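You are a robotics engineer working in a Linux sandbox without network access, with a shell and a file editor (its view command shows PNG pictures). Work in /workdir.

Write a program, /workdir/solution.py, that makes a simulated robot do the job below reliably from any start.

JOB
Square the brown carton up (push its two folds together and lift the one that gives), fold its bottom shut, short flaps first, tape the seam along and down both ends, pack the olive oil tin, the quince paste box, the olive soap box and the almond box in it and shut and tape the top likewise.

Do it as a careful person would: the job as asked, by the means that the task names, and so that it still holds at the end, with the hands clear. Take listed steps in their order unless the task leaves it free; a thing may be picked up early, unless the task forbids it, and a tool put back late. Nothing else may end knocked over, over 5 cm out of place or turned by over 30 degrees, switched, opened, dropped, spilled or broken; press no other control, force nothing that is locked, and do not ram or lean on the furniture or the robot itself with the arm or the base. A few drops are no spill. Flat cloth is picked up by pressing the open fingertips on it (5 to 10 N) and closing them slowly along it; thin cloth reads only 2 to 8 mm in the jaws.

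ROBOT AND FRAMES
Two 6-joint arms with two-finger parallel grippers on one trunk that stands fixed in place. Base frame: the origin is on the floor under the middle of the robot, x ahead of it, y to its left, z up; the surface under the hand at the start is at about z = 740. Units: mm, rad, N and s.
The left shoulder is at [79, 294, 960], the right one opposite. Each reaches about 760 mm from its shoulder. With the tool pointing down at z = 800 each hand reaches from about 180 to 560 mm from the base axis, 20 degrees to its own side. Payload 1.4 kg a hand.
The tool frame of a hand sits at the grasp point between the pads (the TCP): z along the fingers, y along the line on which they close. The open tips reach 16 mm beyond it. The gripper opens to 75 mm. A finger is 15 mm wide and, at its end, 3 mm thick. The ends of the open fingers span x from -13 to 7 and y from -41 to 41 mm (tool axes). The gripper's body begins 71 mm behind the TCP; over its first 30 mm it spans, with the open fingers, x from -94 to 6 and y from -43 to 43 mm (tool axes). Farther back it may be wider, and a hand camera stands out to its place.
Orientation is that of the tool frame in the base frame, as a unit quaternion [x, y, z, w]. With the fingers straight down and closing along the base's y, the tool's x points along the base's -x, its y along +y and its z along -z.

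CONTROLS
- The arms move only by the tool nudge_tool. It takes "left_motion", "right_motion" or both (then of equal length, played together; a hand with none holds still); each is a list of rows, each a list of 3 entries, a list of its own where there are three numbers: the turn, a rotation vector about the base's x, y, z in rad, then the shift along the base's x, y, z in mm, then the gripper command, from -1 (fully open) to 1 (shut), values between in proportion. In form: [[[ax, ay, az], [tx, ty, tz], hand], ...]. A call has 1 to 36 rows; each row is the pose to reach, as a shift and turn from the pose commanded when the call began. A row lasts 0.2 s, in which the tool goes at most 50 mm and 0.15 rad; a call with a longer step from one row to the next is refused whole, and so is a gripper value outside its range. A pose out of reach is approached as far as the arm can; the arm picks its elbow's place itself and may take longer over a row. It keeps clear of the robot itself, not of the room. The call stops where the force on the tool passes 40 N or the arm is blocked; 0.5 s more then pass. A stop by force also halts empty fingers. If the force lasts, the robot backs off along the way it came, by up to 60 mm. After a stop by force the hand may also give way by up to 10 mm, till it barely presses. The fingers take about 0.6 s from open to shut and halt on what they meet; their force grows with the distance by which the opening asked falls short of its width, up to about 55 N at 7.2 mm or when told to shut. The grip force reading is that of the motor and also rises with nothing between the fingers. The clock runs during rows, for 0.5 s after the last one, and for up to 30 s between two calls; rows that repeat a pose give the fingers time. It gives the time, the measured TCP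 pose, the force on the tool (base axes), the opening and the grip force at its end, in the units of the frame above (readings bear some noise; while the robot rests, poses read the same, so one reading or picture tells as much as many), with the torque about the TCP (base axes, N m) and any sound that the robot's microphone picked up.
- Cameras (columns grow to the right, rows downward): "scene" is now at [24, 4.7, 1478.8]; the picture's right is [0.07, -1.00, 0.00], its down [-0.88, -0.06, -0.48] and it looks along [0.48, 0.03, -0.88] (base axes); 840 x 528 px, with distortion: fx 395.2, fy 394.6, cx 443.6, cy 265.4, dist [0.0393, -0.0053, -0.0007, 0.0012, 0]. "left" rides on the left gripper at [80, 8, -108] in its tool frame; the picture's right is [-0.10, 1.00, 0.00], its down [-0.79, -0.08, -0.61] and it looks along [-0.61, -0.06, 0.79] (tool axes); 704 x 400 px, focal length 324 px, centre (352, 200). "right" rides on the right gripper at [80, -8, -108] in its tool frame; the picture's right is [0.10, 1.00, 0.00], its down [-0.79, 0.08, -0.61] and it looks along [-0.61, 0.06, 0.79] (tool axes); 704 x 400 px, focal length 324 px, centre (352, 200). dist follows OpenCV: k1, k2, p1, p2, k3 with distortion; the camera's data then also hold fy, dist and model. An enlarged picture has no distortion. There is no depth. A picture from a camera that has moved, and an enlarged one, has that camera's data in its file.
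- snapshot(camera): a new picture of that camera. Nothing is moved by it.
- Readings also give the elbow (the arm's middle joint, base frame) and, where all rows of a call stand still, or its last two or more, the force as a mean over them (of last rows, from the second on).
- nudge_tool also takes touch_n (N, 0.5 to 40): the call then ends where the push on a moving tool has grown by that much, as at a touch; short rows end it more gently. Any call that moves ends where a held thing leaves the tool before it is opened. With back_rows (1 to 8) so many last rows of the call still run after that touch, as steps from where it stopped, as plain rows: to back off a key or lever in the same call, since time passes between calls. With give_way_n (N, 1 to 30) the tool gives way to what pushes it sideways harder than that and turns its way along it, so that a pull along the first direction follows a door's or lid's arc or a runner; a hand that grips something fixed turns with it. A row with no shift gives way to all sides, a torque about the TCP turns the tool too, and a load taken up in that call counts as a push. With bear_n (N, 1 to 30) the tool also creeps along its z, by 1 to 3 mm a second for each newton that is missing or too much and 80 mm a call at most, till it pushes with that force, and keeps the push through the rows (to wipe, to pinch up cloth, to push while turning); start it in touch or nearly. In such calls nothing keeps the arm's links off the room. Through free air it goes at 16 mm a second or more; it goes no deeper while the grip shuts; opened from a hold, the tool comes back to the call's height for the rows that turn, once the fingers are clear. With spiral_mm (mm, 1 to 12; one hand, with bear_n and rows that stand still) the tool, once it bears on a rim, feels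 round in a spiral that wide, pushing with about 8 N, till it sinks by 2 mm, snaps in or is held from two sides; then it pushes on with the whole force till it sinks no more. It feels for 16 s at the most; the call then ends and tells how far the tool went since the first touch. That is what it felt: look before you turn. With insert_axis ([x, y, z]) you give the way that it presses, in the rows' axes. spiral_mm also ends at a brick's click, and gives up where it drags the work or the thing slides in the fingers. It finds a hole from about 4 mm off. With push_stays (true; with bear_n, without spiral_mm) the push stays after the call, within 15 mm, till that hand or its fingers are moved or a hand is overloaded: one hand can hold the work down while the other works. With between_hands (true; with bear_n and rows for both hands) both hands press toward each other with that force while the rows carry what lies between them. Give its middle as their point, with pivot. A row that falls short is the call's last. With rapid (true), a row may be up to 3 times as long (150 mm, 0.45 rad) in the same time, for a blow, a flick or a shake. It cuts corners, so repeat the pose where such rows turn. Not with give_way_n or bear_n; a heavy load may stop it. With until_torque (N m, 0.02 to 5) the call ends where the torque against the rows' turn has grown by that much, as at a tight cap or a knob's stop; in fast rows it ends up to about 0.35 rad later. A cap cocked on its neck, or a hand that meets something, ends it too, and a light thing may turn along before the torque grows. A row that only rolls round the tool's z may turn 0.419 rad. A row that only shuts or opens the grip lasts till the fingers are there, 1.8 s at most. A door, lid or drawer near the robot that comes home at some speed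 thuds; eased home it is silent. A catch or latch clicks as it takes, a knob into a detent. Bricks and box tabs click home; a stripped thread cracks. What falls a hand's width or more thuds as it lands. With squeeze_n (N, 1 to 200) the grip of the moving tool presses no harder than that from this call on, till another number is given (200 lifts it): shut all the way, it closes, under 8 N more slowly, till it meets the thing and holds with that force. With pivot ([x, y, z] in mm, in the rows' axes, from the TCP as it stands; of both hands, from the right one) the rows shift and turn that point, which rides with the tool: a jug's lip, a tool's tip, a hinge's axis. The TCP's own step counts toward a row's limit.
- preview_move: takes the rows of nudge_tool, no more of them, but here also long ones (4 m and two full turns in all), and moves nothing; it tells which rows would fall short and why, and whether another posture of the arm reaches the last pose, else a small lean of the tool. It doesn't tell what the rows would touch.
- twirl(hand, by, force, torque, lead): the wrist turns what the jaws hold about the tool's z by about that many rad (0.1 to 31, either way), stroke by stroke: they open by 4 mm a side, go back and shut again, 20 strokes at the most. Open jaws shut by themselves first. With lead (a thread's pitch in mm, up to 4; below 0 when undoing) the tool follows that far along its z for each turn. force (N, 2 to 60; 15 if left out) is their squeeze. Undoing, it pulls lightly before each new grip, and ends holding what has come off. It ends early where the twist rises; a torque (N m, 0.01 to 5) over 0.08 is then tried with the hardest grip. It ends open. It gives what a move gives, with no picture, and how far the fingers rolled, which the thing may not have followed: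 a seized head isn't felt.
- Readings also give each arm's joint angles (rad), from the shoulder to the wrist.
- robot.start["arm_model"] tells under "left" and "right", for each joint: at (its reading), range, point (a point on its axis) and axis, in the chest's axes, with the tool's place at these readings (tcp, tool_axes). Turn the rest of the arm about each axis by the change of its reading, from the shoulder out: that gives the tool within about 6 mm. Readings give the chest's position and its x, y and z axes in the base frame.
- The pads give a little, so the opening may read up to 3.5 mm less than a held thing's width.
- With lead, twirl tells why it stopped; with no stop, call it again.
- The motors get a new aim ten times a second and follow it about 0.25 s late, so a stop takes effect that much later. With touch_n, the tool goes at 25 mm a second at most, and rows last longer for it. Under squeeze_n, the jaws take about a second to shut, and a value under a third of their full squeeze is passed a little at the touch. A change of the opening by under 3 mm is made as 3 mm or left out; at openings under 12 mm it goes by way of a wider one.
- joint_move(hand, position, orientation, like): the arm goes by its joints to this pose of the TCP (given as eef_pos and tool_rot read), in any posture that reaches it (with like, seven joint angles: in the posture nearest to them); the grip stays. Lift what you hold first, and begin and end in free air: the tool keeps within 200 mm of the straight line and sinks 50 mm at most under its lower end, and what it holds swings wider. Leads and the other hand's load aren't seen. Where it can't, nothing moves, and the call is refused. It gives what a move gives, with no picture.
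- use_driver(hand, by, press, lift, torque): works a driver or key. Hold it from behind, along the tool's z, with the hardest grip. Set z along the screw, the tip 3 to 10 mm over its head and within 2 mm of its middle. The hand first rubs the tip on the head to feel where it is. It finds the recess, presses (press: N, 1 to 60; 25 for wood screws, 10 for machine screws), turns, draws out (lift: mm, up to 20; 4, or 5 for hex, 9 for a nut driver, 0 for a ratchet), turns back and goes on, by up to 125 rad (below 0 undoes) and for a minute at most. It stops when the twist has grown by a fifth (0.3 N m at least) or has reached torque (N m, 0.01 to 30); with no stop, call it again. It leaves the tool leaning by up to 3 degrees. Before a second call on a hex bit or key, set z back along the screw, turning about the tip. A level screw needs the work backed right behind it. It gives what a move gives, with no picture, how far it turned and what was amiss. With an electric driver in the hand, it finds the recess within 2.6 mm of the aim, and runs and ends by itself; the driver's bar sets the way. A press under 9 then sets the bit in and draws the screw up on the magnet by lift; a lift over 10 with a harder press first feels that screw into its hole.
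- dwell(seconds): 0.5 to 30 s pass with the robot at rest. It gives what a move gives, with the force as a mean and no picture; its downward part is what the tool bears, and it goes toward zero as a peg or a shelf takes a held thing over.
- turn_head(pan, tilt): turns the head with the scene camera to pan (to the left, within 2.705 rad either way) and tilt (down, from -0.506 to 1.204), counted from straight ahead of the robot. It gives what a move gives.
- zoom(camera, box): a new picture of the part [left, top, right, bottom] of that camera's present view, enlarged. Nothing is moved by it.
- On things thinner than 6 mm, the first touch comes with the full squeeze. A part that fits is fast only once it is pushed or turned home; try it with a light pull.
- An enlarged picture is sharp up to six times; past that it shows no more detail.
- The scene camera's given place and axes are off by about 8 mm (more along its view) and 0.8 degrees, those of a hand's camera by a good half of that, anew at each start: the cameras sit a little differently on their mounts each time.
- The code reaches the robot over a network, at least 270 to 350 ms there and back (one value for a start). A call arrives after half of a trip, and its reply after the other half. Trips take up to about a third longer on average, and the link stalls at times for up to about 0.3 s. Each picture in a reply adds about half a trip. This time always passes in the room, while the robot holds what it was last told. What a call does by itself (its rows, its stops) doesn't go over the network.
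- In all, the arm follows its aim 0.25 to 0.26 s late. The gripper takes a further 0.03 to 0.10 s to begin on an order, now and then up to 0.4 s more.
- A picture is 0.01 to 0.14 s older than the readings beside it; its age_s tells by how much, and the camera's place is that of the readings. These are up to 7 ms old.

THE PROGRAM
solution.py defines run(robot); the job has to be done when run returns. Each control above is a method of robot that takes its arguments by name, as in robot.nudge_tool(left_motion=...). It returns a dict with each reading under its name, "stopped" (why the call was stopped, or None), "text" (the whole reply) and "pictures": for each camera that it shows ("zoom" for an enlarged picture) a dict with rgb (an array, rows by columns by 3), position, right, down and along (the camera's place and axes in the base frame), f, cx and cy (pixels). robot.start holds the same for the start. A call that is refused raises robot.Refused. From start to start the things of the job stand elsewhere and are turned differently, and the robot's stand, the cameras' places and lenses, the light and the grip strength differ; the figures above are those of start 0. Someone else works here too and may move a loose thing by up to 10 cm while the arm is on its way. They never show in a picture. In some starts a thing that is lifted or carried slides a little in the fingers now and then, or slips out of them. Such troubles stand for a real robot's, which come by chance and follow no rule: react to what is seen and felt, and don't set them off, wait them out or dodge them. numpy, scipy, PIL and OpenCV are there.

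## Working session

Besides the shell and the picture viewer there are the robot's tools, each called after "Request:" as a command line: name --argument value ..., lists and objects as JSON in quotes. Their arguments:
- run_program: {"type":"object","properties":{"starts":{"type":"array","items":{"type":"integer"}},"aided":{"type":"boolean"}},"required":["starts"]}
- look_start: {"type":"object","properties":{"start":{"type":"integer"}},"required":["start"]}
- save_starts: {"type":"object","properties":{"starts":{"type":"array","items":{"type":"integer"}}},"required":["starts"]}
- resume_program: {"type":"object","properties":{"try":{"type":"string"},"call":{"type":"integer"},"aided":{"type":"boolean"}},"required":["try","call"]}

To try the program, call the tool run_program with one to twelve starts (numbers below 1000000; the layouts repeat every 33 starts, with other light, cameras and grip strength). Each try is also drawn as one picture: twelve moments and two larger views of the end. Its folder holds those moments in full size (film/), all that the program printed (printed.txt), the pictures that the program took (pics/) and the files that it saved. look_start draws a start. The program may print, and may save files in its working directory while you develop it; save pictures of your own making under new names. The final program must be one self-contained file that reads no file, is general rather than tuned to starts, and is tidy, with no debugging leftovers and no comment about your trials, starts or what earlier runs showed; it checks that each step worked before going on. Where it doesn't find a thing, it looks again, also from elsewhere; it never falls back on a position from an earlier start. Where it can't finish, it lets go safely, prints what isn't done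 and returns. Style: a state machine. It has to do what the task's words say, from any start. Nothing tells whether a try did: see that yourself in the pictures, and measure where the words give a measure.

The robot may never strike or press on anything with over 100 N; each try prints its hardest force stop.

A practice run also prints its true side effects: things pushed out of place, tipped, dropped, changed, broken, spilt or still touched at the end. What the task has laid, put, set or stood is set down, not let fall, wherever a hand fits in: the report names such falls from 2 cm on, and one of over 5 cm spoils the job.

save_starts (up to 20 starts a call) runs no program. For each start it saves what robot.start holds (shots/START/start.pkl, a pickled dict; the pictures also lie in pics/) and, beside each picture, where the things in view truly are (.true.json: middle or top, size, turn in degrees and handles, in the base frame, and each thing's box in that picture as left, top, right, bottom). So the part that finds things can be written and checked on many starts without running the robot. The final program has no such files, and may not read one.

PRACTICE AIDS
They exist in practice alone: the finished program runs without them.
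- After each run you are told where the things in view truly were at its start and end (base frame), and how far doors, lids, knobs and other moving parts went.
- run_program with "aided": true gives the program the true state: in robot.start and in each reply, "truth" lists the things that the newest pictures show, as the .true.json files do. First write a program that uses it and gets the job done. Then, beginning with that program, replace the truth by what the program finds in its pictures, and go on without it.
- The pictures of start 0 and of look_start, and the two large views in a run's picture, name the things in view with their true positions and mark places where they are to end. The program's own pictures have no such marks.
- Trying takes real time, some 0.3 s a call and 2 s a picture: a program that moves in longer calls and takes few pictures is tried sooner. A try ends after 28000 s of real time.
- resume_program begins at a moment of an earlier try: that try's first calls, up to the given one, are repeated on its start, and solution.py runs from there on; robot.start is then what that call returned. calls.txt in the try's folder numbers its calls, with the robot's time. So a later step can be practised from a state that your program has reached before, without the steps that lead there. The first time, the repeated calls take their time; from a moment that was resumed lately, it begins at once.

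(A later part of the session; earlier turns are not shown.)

View /workdir/m.png

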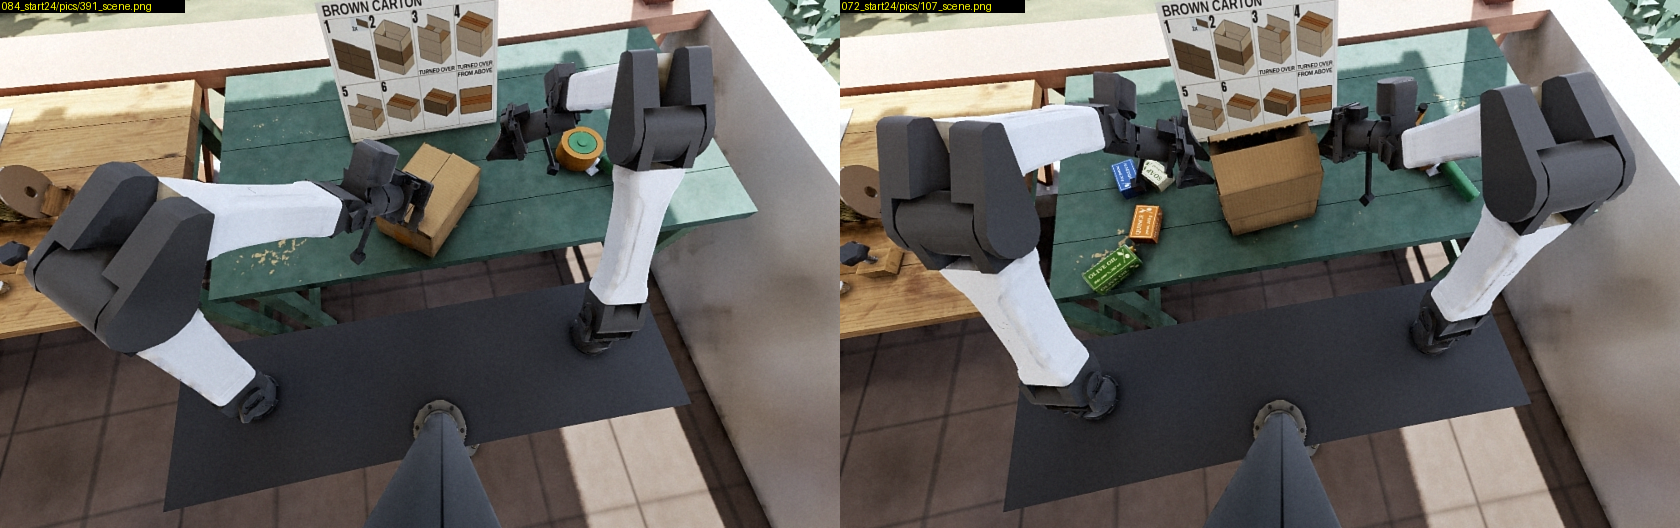

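```bash
cd /workdir; ls; wc -l src/* dev/*.py; cat mk; cat src/a_base.py
```

```text
__pycache__
cm
dev
lg
m.png
m1.png
m2.png
mk
mk.sh
montage.py
pics
pm
runs
shots
solution.py
src
start0
zc
   343 src/a_base.py
    60 src/b_pic.py
   252 src/c_find.py
    11 src/x_cal.py
    21 dev/camerr.py
    25 dev/col.py
    40 dev/dry.py
    38 dev/e1.py
     7 dev/e2.py
    16 dev/e3.py
    12 dev/e4.py
     8 dev/e5.py
   153 dev/g.py
    24 dev/h.py
    38 dev/head.py
    66 dev/kin.py
     8 dev/lay.py
   110 dev/lib.py
    22 dev/many.py
   145 dev/p.py
    20 dev/reach1.py
    24 dev/scan.py
   158 dev/sim.py
    36 dev/sweep.py
    15 dev/t1.py
    18 dev/t2.py
    42 dev/t_cal.py
    20 dev/t_col.py
    18 dev/t_find.py
    15 dev/t_gun.py
     8 dev/t_hue.py
    10 dev/t_reach.py
     6 dev/t_sun.py
    15 dev/t_top.py
    17 dev/tp.py
    26 dev/tp2.py
    25 dev/vis.py
   204 dev/x.py
  2076 total
#!/bin/bash
# usage: mk parts...   builds solution.py from src
cd /workdir
( for f in "$@"; do cat src/$f.py; done ) > solution.py
python3 -m py_compile solution.py
"""Squares up the brown carton, tapes its bottom, packs the four goods and tapes its top.

Lengths are in mm, forces in N and angles in degrees, all in the robot's base frame unless said otherwise.
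"""
from typing import NamedTuple

import cv2
import numpy as np
from scipy import ndimage
from scipy.optimize import least_squares
from scipy.spatial.transform import Rotation

# ---------------------------------------------------------------------------------------------- geometry

TABLE = 740.0
X, Y, Z = np.eye(3)
SIDE = {'left': 1.0, 'right': -1.0}
ramp = np.interp


class Trouble(Exception):
    """A step did not go as planned."""


def vec(*values):
    return np.array(values, float)


def norm(v):
    return float(np.linalg.norm(v))


def unit(v):
    return np.asarray(v, float) / norm(v)


def sin(angle):
    return np.sin(np.radians(angle))


def cos(angle):
    return np.cos(np.radians(angle))


def bearing(v):
    return float(np.degrees(np.arctan2(v[1], v[0])))


def wrap(angle, period=360):
    return (angle + period / 2) % period - period / 2


def rot_x(angle):
    c, s = cos(angle), sin(angle)
    return np.array([[1, 0, 0], [0, c, -s], [0, s, c]])


def rot_y(angle):
    c, s = cos(angle), sin(angle)
    return np.array([[c, 0, s], [0, 1, 0], [-s, 0, c]])


def rot_z(angle):
    c, s = cos(angle), sin(angle)
    return np.array([[c, -s, 0], [s, c, 0], [0, 0, 1]])


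def rot(axis, angle):
    return Rotation.from_rotvec(unit(axis) * np.radians(angle)).as_matrix()


def rotvec(matrix):
    return Rotation.from_matrix(matrix).as_rotvec()


class Place(NamedTuple):
    """Where the middle of a thing is, seen from above, and how the thing is turned."""
    x: float
    y: float
    yaw: float

    @property
    def xy(self):
        return vec(self.x, self.y)

    @property
    def R(self):
        return rot_z(self.yaw)

    def at(self, x, y, z):
        """The point with these coordinates in the thing's axes; z is the height over the floor."""
        return vec(self.x, self.y, 0) + self.R @ vec(x, y, z)

    def local(self, points):
        return (np.asarray(points) - vec(self.x, self.y, 0)) @ self.R

    def shifted(self, x, y, yaw=0.0):
        return Place(*self.at(x, y, 0)[:2], self.yaw + yaw)

    def toward(self, other, share):
        return Place(*(np.array(self) + (np.array(other) - np.array(self)) * share))

    def near(self, other, mm, degrees):
        return norm(self.xy - other.xy) <= mm and abs(wrap(self.yaw - other.yaw, 180)) <= degrees


class Pose(NamedTuple):
    """A pose of the tool and the opening of its fingers (None: as it is)."""
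    p: np.ndarray
    R: np.ndarray
    gap: float = None

    def moved(self, shift):
        return self._replace(p=self.p + shift)

    def opened(self, gap):
        return self._replace(gap=gap)

    @property
    def tips(self):
        return self.p + self.R[:, 2] * TIP


# ---------------------------------------------------------------------------------------------- the arms

TIP = 16.0
OPEN, SHUT = 75.0, 0.0
DOWN = rot_y(180)
SHOULDER = {hand: vec(60, 300 * side, 960) for hand, side in SIDE.items()}
UPPER_ARM, FOREARM, WRIST = 264.0, np.hypot(245, 60), 74.0
ELBOW_BEND = bearing((245, 60))
HAND = vec(44, 0, 166.3)
JOINT_MIN = np.degrees([-2.583, -1.536, 0.035, -1.536, 0.035, -2.059])
JOINT_MAX = np.degrees([3.019, 2.059, 3.054, 1.536, 3.107, 2.059])
JOINT_STIFFNESS = np.radians([80, 80, 80, 10, 10, 10])  # N m a degree


def forward(hand, q):
    """The tool's pose at these joint angles, and the places of shoulder, elbow and wrist."""
    mirror = -SIDE[hand]
    base = rot_z(mirror * q[0])
    shoulder = SHOULDER[hand] + base @ X * 20
    elbow = shoulder + base @ rot_y(q[1]) @ Z * UPPER_ARM
    wrist = elbow + base @ rot_y(q[1] + q[2] - ELBOW_BEND) @ Z * FOREARM
    pitched = base @ rot_y(q[1] + q[2] + q[3])
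    centre = wrist + pitched @ Z * WRIST
    R = pitched @ rot_x(mirror * (q[4] - 90)) @ rot_z(mirror * q[5])
    return Pose(centre + R @ HAND, R), (shoulder, elbow, wrist, centre)


def inverse(hand, pose):
    """Joint angles for a pose (None if it is too far) and the degrees left to the nearest limit."""
    mirror = -SIDE[hand]
    d = pose.p - pose.R @ HAND - SHOULDER[hand]
    swing = bearing(d)
    M = rot_z(-swing) @ pose.R
    pitch = wrap(bearing((M[2, 2], M[0, 2])) - 123) + 123
    yaw = -np.degrees(np.arcsin(np.clip(M[1, 2], -1, 1)))
    roll = bearing((rot_x(-yaw) @ rot_y(-pitch) @ M)[:, 0])
    out, up = norm(d[:2]) - 20 - WRIST * sin(pitch), d[2] - WRIST * cos(pitch)
    lack = np.hypot(out, up) - UPPER_ARM - FOREARM
    if lack > 0:
        return None, -1 - lack
    bend = np.degrees(np.arccos(max(-1, (out ** 2 + up ** 2 - UPPER_ARM ** 2 - FOREARM ** 2)
                                    / (2 * UPPER_ARM * FOREARM))))
    lift = bearing((up, out)) - bearing((UPPER_ARM + FOREARM * cos(bend), FOREARM * sin(bend)))
    elbow = bend + ELBOW_BEND
    q = vec(mirror * swing, lift, elbow, pitch - lift - elbow, mirror * yaw + 90, mirror * roll)
    return q, min(np.min(q - JOINT_MIN), np.min(JOINT_MAX - q), bend)


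def margin(hand, pose):
    return inverse(hand, pose)[1]


def reachable(hand, pose):
    """The pose itself, or one near it that the arm can take."""
    q, left = inverse(hand, pose)
    if left >= 1.7:
        return pose
    while q is None or q[2] - ELBOW_BEND < 3:
        pose = pose.moved(-2 * unit(pose.p - pose.R @ HAND - SHOULDER[hand]))
        q, left = inverse(hand, pose)
    return forward(hand, np.clip(q, JOINT_MIN + 1.8, JOINT_MAX - 1.8))[0].opened(pose.gap)


def loaded(hand, pose, *loads):
    """The command under which the soft arm rests at the pose while it exerts the loads (force, point)."""
    pose = reachable(hand, pose)
    q = inverse(hand, pose)[0]
    force = sum(f for f, _ in loads)
    moment = sum(np.cross(point - pose.p, f) for f, point in loads)
    torques = []
    for step in np.degrees(np.eye(6) * 1e-5):
        other = forward(hand, q + step)[0]
        torques.append(((other.p - pose.p) @ force + rotvec(other.R @ pose.R.T) @ moment) / 1e-2)
    return forward(hand, q + vec(*torques) / JOINT_STIFFNESS)[0].opened(pose.gap)


def tips_at(point, R, gap=None):
    return Pose(point - R[:, 2] * TIP, R, gap)


def pressing(hand, point, R, force, gap=None):
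    """The command that makes the fingertips push with a force at a point."""
    return loaded(hand, tips_at(point, R, gap), (force, point))


def aim(heading, tilt, lean=0.0):
    """The tool tilted from straight down toward a heading, and leaned sideways."""
    return rot_z(heading) @ rot_x(lean) @ rot_y(-tilt) @ DOWN


def outward(hand, point):
    return bearing(point[:2] - SHOULDER[hand][:2])


def upright(hand, point, R, least=0.0, spare=7.0):
    """R, tilted away from the shoulder as little as it takes to put the fingertips at a point."""
    axis = -rot_z(outward(hand, point)) @ Y
    for tilt in np.arange(least, 72):
        tilted = rot(axis, tilt) @ R
        if margin(hand, tips_at(point, tilted)) > spare:
            break
    return tilted


def hull(pose):
    """Points on the outline of a hand."""
    half = (OPEN if pose.gap is None else pose.gap) / 2 + 3
    points = [(-44 + 40 * cos(a), 40 * sin(a), z) for a in range(0, 360, 60) for z in (-110, -170, -210)]
    for s in (-1, 1):
        for t in (0, 0.3, 0.6, 1):
            points += [(-13 - 79 * t, s * (half + 10 * t), 16 - 70 * t), (7, s * (half + 28 * t), 16 - 76 * t)]
        points += [(x, 43 * s, z) for x in (-94, -44, 6) for z in (-73, -101)]
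        points += [(x, 30 * s, z) for x in (65, 100) for z in (-105, -140)]
    return pose.p + np.array(points) @ pose.R.T


class Arms:
    """Moves the hands along waypoints and keeps track of what they were last told."""

    def __init__(self, robot):
        self.robot = robot
        self.reply = robot.start
        self.told = {hand: self.pose(hand) for hand in SIDE}
        self.adrift = set()

    def pose(self, hand):
        return Pose(vec(*self.reply[hand + '_eef_pos']),
                    Rotation.from_quat(self.reply[hand + '_tool_rot']).as_matrix(), self.gap(hand))

    def gap(self, hand):
        return self.reply[hand + '_grip_width']

    def force(self, hand):
        return vec(*self.reply[hand + '_contact_force'])

    def lag(self, hand):
        return self.told[hand].p - self.pose(hand).p

    def move(self, paths, speed=150, turn=35, hold=0, **options):
        """Takes each hand through its pose or list of poses, in step, and rests for `hold` rows.

        Tells whether a touch that was asked for has ended the move; any other stop is trouble.
        """
        rows = self._rows(paths, min(speed * 0.2, 48), min(turn * 0.2, 8.3), hold)
        for first in range(0, len(next(iter(rows.values()))), 36):
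            part = {hand: poses[first:first + 36] for hand, poses in rows.items()}
            motions = {hand + '_motion': [self._row(hand, pose) for pose in poses] for hand, poses in part.items()}
            try:
                self.reply = self.robot.nudge_tool(**motions, **options)
            except self.robot.Refused as refusal:
                raise Trouble(f'a move was refused: {refusal}')
            self.told.update({hand: poses[-1] for hand, poses in part.items()})
            stopped = self.reply['stopped']
            if stopped or 'out of reach' in self.reply['text']:
                for hand in SIDE if stopped else part:
                    self.told[hand] = self.pose(hand).opened(self.told[hand].gap)
                    self.adrift.add(hand)
                if stopped and 'touch_n' in options:
                    return True
                raise Trouble(stopped or 'a pose was out of reach')
        return False

    def _row(self, hand, pose):
        start = self.told[hand]
        return [rotvec(pose.R @ start.R.T).tolist(), (pose.p - start.p).tolist(),
                float(np.clip(1 - 2 * pose.gap / OPEN, -1, 1))]

    def _rows(self, paths, step, turn, hold):
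        paths = {hand: [path] if isinstance(path, Pose) else list(path) for hand, path in paths.items()}
        last = {hand: self.told[hand] for hand in paths}
        rows = {hand: [] for hand in paths}
        for k in range(max(map(len, paths.values()))):
            goals = {hand: reachable(hand, path[min(k, len(path) - 1)]) for hand, path in paths.items()}
            turns = {hand: rotvec(goals[hand].R @ last[hand].R.T) for hand in paths}
            count = int(np.ceil(max(0.5, *(norm(goals[hand].p - last[hand].p) / step for hand in paths),
                                    *(np.degrees(norm(v)) / turn for v in turns.values()))))
            for hand, goal in goals.items():
                start = last[hand]
                gap = start.gap if goal.gap is None else goal.gap
                for share in np.arange(1, count + 1) / count:
                    R = Rotation.from_rotvec(turns[hand] * share).as_matrix() @ start.R
                    rows[hand].append(reachable(hand, Pose(start.p + (goal.p - start.p) * share, R, gap)))
                last[hand] = goal.opened(gap)
        return {hand: poses + poses[-1:] * hold for hand, poses in rows.items()}

    def grip(self, gaps, hold=3, squeeze=200):
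        self.move({hand: self.told[hand].opened(gap) for hand, gap in gaps.items()}, hold=hold, squeeze_n=squeeze)

    def anchor(self, hand):
        """Makes the command known again after a stop; the hand must be in free air."""
        if hand in self.adrift:
            pose = self.told[hand]
            self.reply = self.robot.joint_move(hand=hand, position=pose.p.tolist(),
                                               orientation=Rotation.from_matrix(pose.R).as_quat().tolist())
            self.adrift.discard(hand)

    def travel(self, goals, height, speed=200, turn=41, hold=1, **options):
        """Takes the hands to their goals by way of the joints, lifted over `height` (a function of points)."""
        self.move({hand: self._arch(hand, goal, height) for hand, goal in goals.items()}, speed, turn, hold, **options)

    def _arch(self, hand, goal, height, steps=12):
        start = self.told[hand]
        q0, q1 = (inverse(hand, reachable(hand, pose))[0] for pose in (start, goal))
        gap = start.gap if goal.gap is None else goal.gap
        poses = [forward(hand, q0 + (q1 - q0) * share)[0].opened(gap) for share in np.linspace(0, 1, steps + 1)]
        lifts = vec(*(max(0, np.max(height(points) - points[:, 2])) for points in map(hull, poses)))
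        lifts[[0, -1]] = 0
        index = np.arange(steps + 1)
        for k in np.flatnonzero(lifts):
            lifts = np.maximum(lifts, ramp(index, [0, k, steps], [0, lifts[k], 0]))
        return [pose.moved(Z * lift) for pose, lift in zip(poses[1:], lifts[1:])]


def rest_pose(hand, heading):
    """A pose to the side, from which the arm hides nothing of the table."""
    heading *= SIDE[hand]
    return Pose(SHOULDER[hand] + rot_z(heading) @ vec(330, 0, 50), aim(heading, 25), SHUT)


REST = {'left': rest_pose('left', 40), 'right': rest_pose('right', 50)}
```

```bash
cd /workdir; cat src/b_pic.py src/c_find.py; cat dev/t_cal.py
```

```text
# ---------------------------------------------------------------------------------------------- pictures

class Picture:
    """A picture with its camera. `mount` corrects the camera's pose: a shift and a turn in its own axes."""

    def __init__(self, data, mount=np.zeros(6)):
        self.data = data
        self.rgb = np.asarray(data['rgb'])
        axes = np.array([data['right'], data['down'], data['along']], float).T
        self.eye = vec(*data['position']) + axes @ mount[:3]
        self.axes = axes @ Rotation.from_rotvec(mount[3:], degrees=True).as_matrix()
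        self.focal = vec(data['f'], data.get('fy', data['f']))
        self.centre = vec(data['cx'], data['cy'])
        self.lens = np.array(data.get('dist', np.zeros(5)), float)

    def project(self, points):
        d = (np.asarray(points) - self.eye) @ self.axes
        x, y = (np.clip(d[..., k] / np.maximum(d[..., 2], 1), -2, 2) for k in (0, 1))
        k1, k2, p1, p2, k3 = self.lens
        r = x * x + y * y
        scale = 1 + r * (k1 + r * (k2 + r * k3))
        return self.centre + self.focal * np.stack([x * scale + 2 * p1 * x * y + p2 * (r + 2 * x * x),
                                                    y * scale + p1 * (r + 2 * y * y) + 2 * p2 * x * y], -1)

    def rays(self, pixels):
        flat = cv2.undistortPoints(((np.reshape(pixels, (-1, 1, 2)) - self.centre) / self.focal), np.eye(3), self.lens)
        return np.c_[flat[:, 0], np.ones(len(flat))] @ self.axes.T

    def on_level(self, pixels, z):
        rays = self.rays(pixels)
        return self.eye + rays * (z - self.eye[2]) / rays[:, 2:]

    def inside(self, pixels, border=1):
        return np.all((pixels >= border) & (pixels < vec(*self.rgb.shape[1::-1]) - 1 - border), -1)

    def sample(self, points, image=None):
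        """The picture's colours (or another image's values) at points in space; black outside."""
        pixels = self.project(points).astype(np.float32)
        flat = pixels.reshape(-1, pixels.shape[-2], 2)
        values = cv2.remap(self.rgb if image is None else image, flat, None, cv2.INTER_LINEAR)
        return values.reshape(pixels.shape[:-1] + values.shape[2:])


class Grid:
    """A raster over the table, seen from above: rows run toward the robot and columns to its right."""

    def __init__(self, far, near, left, right, step):
        self.corner, self.step = vec(far, left), step
        self.xy = np.stack(np.meshgrid(np.arange(far, near, -step), np.arange(left, right, -step), indexing='ij'), -1)

    def level(self, z):
        return np.concatenate([self.xy, np.full(self.xy.shape[:2] + (1,), z)], -1)

    def point(self, pixels):
        return self.corner - np.asarray(pixels, float)[..., ::-1] * self.step

    def pixel(self, xy):
        return ((self.corner - np.asarray(xy)[..., :2]) / self.step)[..., ::-1]


def chroma(rgb):
    rgb = rgb.astype(np.float32) + 10
    return np.log(rgb[..., [0, 2]] / rgb[..., 1:2])


def rise(value, low, high):
    return np.clip((value - low) / (high - low), 0, 1)


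def disc(size):
    return cv2.getStructuringElement(cv2.MORPH_ELLIPSE, (int(size) | 1,) * 2)


WHITE_FROM_TABLE = vec(0.28, 0.06)
BENCH = Grid(1000, 150, 700, -900, 4)


def white_point(picture):
    """The chroma of white in this light, taken from the green table."""
    top = picture.sample(Grid(750, 350, 300, -500, 4).level(TABLE))
    colours = chroma(top[(top.max(-1) < 230) & (top.max(-1) > 40)])
    return np.median(colours[colours[:, 0] < -0.1], 0) + WHITE_FROM_TABLE


class View(Picture):
    """A picture that tells for each pixel, from 0 to 1, how well it fits the colours of the job."""

    def __init__(self, data, mount, white):
        super().__init__(data, mount)
        smooth = cv2.GaussianBlur(self.rgb, (0, 0), 0.8)
        red, blue = np.moveaxis(chroma(smooth) - white.astype(np.float32), -1, 0)
        self.hue, self.strength = np.degrees(np.arctan2(blue, red)) % 360, np.hypot(red, blue)
        self.value = smooth.max(-1).astype(np.float32)
        self.burnt = rise(smooth.min(-1).astype(np.float32), 225, 245)
        self.table = self.tinted(165, 218, 0.09) * (1 - rise(self.strength, 0.5, 0.6))
        self.warm = self.tinted(268, 350, 0.13)
        self.pale = (1 - rise(self.strength, 0.1, 0.16)) * rise(self.value, 110, 140) * (1 - self.table)

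    def tinted(self, low, high, strength):
        return (rise(self.hue, low - 5, low + 5) * rise(self.hue, high + 5, high - 5)
                * rise(self.strength, strength * 0.8, strength * 1.2) * rise(self.value, 15, 30))

    def mm(self, point):
        """Pixels to a millimetre at a point."""
        return self.focal[0] / ((point - self.eye) @ self.axes[:, 2])

    def cover(self, solids):
        """The window of the picture round some convex solids, and which of its pixels they cover."""
        outlines = [cv2.convexHull(np.round(self.project(points) * 8).astype(np.int32)) for points in solids]
        corners = np.concatenate(outlines)[:, 0] // 8
        size = np.array(self.rgb.shape[1::-1])
        low = np.clip(corners.min(0), 0, size - 1)
        high = np.clip(corners.max(0) + 2, low + 1, size)
        mask = np.zeros((high - low)[::-1], np.uint8)
        for outline in outlines:
            cv2.fillConvexPoly(mask, outline - (low * 8).astype(np.int32), 1, shift=3)
        return np.s_[low[1]:high[1], low[0]:high[0]], mask

    def mask(self, solids, grow=0):
        full = np.zeros(self.rgb.shape[:2], np.uint8)
        if len(solids):
            window, mask = self.cover(solids)
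            full[window] = mask
        return cv2.dilate(full, disc(2 * grow + 1)).astype(np.float32)

    def total(self, weights, solids):
        window, mask = self.cover(solids)
        return cv2.mean(weights[window], mask)[0] * cv2.countNonZero(mask)

    def share(self, weights, solids):
        window, mask = self.cover(solids)
        return cv2.mean(weights[window], mask)[0]

    def around(self, weights, solids, width):
        """The mean weight in a band of some millimetres round the solids."""
        pixels = self.mm(solids[0][0])
        band = self.mask(solids, (width + 3) * pixels) - self.mask(solids, 3 * pixels)
        return float(np.sum(band * weights) / max(band.sum(), 1))


def climb(score, start, steps, rounds):
    """A local maximum of score, by steps along each parameter that are halved from round to round."""
    best, steps = np.array(start, float), np.array(steps, float)
    top = score(best)
    for _ in range(rounds):
        for _ in range(12):
            before = top
            for step in np.diag(steps)[steps > 0]:
                for trial in (best + step, best - step):
                    value = score(trial)
                    if value > top:
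                        best, top = trial, value
                        break
            if top == before:
                break
        steps /= 2
    return top, best


def best_of(score, starts, steps, keep=4, rounds=5):
    """The best maximum that is reached from the most promising starts."""
    starts = sorted(starts, key=lambda start: -score(np.array(start, float)))[:keep]
    rough = max((climb(score, start, steps, 2) for start in starts), key=lambda result: result[0])
    return climb(score, rough[1], np.array(steps) / 2, rounds - 1)[1]


def peaks(view, weights, z, size, count):
    """The places, at a height, round which most weight lies within a size."""
    dense = cv2.GaussianBlur(view.sample(BENCH.level(z), weights), (0, 0), size / BENCH.step / 3)
    found = []
    for _ in range(count):
        _, top, _, pixel = cv2.minMaxLoc(dense)
        if top > 0.05:
            found.append(BENCH.point(pixel))
            cv2.circle(dense, pixel, int(size / BENCH.step), 0, -1)
    return found


def block(low, high):
    return np.array([(x, y, z) for x in (low[0], high[0]) for y in (low[1], high[1]) for z in (low[2], high[2])], float)


def placed(place, solids):
    return [points @ place.R.T + vec(place.x, place.y, 0) for points in solids]


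# ---------------------------------------------------------------------------------------------- table

def find_table(view):
    """The table's near left corner, turned along its edges."""
    green = (view.sample(BENCH.level(TABLE), view.table) > 0.5).astype(np.uint8)
    green = cv2.morphologyEx(cv2.morphologyEx(green, cv2.MORPH_CLOSE, disc(3)), cv2.MORPH_OPEN, disc(17))
    labels, count = ndimage.label(green)
    large = np.flatnonzero(np.bincount(labels.ravel())[1:] * BENCH.step ** 2 > 150 ** 2) + 1
    if not len(large):
        return None
    outline = BENCH.point(cv2.convexHull(np.argwhere(np.isin(labels, large))[:, ::-1])[:, 0])
    edges = np.roll(outline, 1, 0) - outline
    near = [e for e, p in zip(edges, outline) if p[0] < outline[:, 0].mean() and abs(e[1]) > abs(e[0])]
    axes = Place(0, 0, wrap(bearing(max(near, key=norm)) - 90, 180))
    local = axes.local(np.c_[outline, np.zeros(len(outline))])
    return axes.shifted(local[:, 0].min() + 8, local[:, 1].max())


# ---------------------------------------------------------------------------------------------- goods

class Good(NamedTuple):
    name: str
    length: float
    width: float
    height: float

    def solid(self, floor=TABLE):
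        return block((-self.length / 2, -self.width / 2, floor), (self.length / 2, self.width / 2, floor + self.height))


TIN = Good('olive oil tin', 116, 55, 38)
QUINCE = Good('quince paste box', 90, 56, 32)
SOAP = Good('olive soap box', 80, 52, 30)
ALMOND = Good('almond box', 88, 54, 38)


def good_colour(view, good):
    if good.name == ALMOND.name:
        return view.tinted(100, 160, 0.15)
    if good.name == TIN.name:
        return view.tinted(220, 270, 0.17)
    if good.name == QUINCE.name:
        return view.tinted(275, 355, 0.38)
    bright = np.maximum(view.pale, view.burnt)
    glare = cv2.morphologyEx(bright, cv2.MORPH_OPEN, disc(80 * view.mm(vec(500, 0, TABLE))))
    cream = view.tinted(245, 350, 0.08) * (1 - rise(view.strength, 0.36, 0.46))
    return np.maximum(bright * (1 - cv2.dilate(glare, disc(9))), cream)


def find_good(view, good, hidden, seeds=None):
    """Where a good lies on the table. Pixels in `hidden` belong to other things."""
    own = good_colour(view, good) * (1 - hidden)
    weights = own - view.table * (1 - own) * (1 - hidden)

    def solids(values):
        return placed(Place(*values), [good.solid()])

    def fit(seed):
        values = best_of(lambda v: view.total(weights, solids(v)),
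                         [(*seed, yaw) for yaw in range(0, 180, 15)], (10, 10, 12), keep=3)
        grade = view.share(weights, solids(values)) - view.around(own, solids(values), 12)
        return grade, Place(*values)

    if seeds is None:
        seeds = peaks(view, own, TABLE + good.height / 2, good.length, 4)
    return max(map(fit, seeds), default=(0, None), key=lambda result: result[0])


# ---------------------------------------------------------------------------------------------- tape gun

def drum(x, y, radius, half):
    return np.array([(x + radius * cos(a), y + radius * sin(a), z) for a in range(0, 360, 20) for z in (-half, half)])


# The gun's axes: the origin in the middle of its roller, x along the handle, y toward the roll's side.
ROLL, HUB, ROLLER = drum(106, 62, 54, 25), drum(106, 62, 37, 25), drum(0, 0, 13, 28)
HANDLE = block((166, 26, -16), (291, 50, 16))
BAND = block((0, -4, -24), (1, 4, 24))
GUN_HEIGHT = 769.0


def lying_gun(place):
    """The roller's place and the axes of a gun that lies on its side."""
    return vec(place.x, place.y, GUN_HEIGHT), place.R @ rot_x(180)


def find_gun(view, hidden):
    """The gun on the table: the place of its roller, turned along its handle."""
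    orange = view.tinted(275, 355, 0.25) * (1 - hidden)
    green = view.tinted(195, 240, 0.33) * (1 - hidden)
    dark = rise(view.value, 90, 60) * (1 - view.table)
    plain = view.table * (1 - green)
    parts = ((orange - plain, ROLL), (2 * (green - orange), HUB[::2]), (green - plain, HANDLE), (dark - plain, ROLLER))

    def origin(values):
        return Place(*values).shifted(-106, 62)

    def solids(values, points):
        roller, G = lying_gun(origin(values))
        return [roller + points @ G.T]

    def fit(seed):
        values = best_of(lambda v: sum(view.total(weights, solids(v, points)) for weights, points in parts),
                         [(*seed, yaw) for yaw in range(0, 360, 10)], (10, 10, 8), keep=3)
        return min(view.share(parts[0][0], solids(values, ROLL)) * 1.5, view.share(parts[2][0], solids(values, HANDLE))), origin(values)

    return max(map(fit, peaks(view, orange, GUN_HEIGHT, 110, 3)), default=(0, None), key=lambda result: result[0])


# ---------------------------------------------------------------------------------------------- carton

FLAT = block((-126, -187, TABLE + 5), (126, 187, TABLE + 7))
SLITS = [block((x, 35, TABLE + 9), (x + 70, 39, TABLE + 9)) for x in (-123, 53)]


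def find_flat(view):
    """The flat carton: its middle, turned so that y points to the fold of the upper short wall."""
    weights = view.warm * (1 - rise(view.strength, 0.42, 0.55)) - view.table - 0.5 * view.pale * (1 - view.burnt)
    starts = [(*seed, yaw) for seed in peaks(view, np.maximum(weights, 0), TABLE, 300, 3) for yaw in range(0, 180, 10)]
    if not starts:
        return 0, None
    place = Place(*best_of(lambda v: view.total(weights, placed(Place(*v), [FLAT])), starts, (16, 16, 6), rounds=6))
    place = min((place, place.shifted(0, 0, 180)), key=lambda p: view.share(view.value, placed(p, SLITS)))
    return view.share(weights, placed(place, [FLAT])), place._replace(yaw=wrap(place.yaw))
from h import *
src('a_base','b_pic')
G=Grid(950,180,500,-700,2)
def texture(p):
    top=p.sample(G.level(TABLE)).astype(np.float32)
    g=np.log(top.mean(2)+8)
    return top,np.clip(128+300*(cv2.GaussianBlur(g,(0,0),1)-cv2.GaussianBlur(g,(0,0),6)),0,255).astype(np.uint8)
def tracks(a,b):
    (ta,ga),(tb,gb)=texture(a),texture(b)
    green=(ta[...,1]>ta[...,0]*1.12)&(ta[...,2]>ta[...,0]*1.05)&(ta[...,1]>ta[...,2]*0.95)
    ok=cv2.blur(green.astype(np.float32),(17,17))>0.8
    ok&=a.inside(a.project(G.level(TABLE)),15)&b.inside(b.project(G.level(TABLE)),15)
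    c=cv2.goodFeaturesToTrack(ga,400,0.02,6,mask=ok.astype(np.uint8),blockSize=7)
    d,st,_=cv2.calcOpticalFlowPyrLK(ga,gb,c,None,winSize=(17,17),maxLevel=2)
    e,st2,_=cv2.calcOpticalFlowPyrLK(gb,ga,d,None,winSize=(17,17),maxLevel=2)
    k=(st&st2).ravel().astype(bool)&(np.linalg.norm((e-c)[:,0],axis=1)<0.3)
    f=lambda p,c:p.project(np.c_[G.point(c[k,0]),np.full(k.sum(),TABLE)])
    return f(a,c),f(b,d)
def calibrate(ds):
    ps=[Picture(d) for d in ds]; T=[tracks(ps[0],p) for p in ps[1:]]
    def res(m):
        a=Picture(ds[0],m); r=[(Picture(d,m).project(a.on_level(u,TABLE))-v).ravel() for d,(u,v) in zip(ds[1:],T)]
        return np.concatenate(r+[m/vec(8,8,12,1,1,1)*0.3])
    s=least_squares(res,np.zeros(6),loss='soft_l1',f_scale=0.3); s=least_squares(res,s.x,loss='cauchy',f_scale=0.3)
    return s.x,[len(t[0]) for t in T],np.median(np.abs(s.fun))
def corners(t):
    C=np.array([[a,b,c] for a in(-1,1) for b in(-1,1) for c in(-1,1)])*np.array(t['size'])/2
    return C@rot_z(t['yaw']).T+t['centre']
def boxerr(p,T):
    D=[]
    for t in T:
        if t['name'].endswith('box') and 'box' in t:
            uv=p.project(corners(t)); d=np.array(t['box'])-np.r_[uv.min(0),uv.max(0)]; D.append([(d[0]+d[2])/2,(d[1]+d[3])/2])
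    return np.mean(D,0)
if __name__=='__main__':
  for d in sorted(glob.glob('/workdir/runs/085*')):
    ds=[load(f) for f in sorted(glob.glob(d+'/pics/*_scene.png'))[1:]]; T=json.load(open(d+'/truth.json'))
    tr=T[-1][2]; tr=tr if isinstance(tr,list) else tr['things']
    o=d[-8:]+str(boxerr(Picture(ds[-1]),tr))
    for sel in ([4,0,1,2,3],[4,0,1,2],[4,0,2]):
        m,n,r=calibrate([ds[k] for k in sel]); o+=f' | {m[:3]}{m[3:]*10} {r:.2f} {boxerr(Picture(ds[-1],m),tr)}'
    print(o,n)
```

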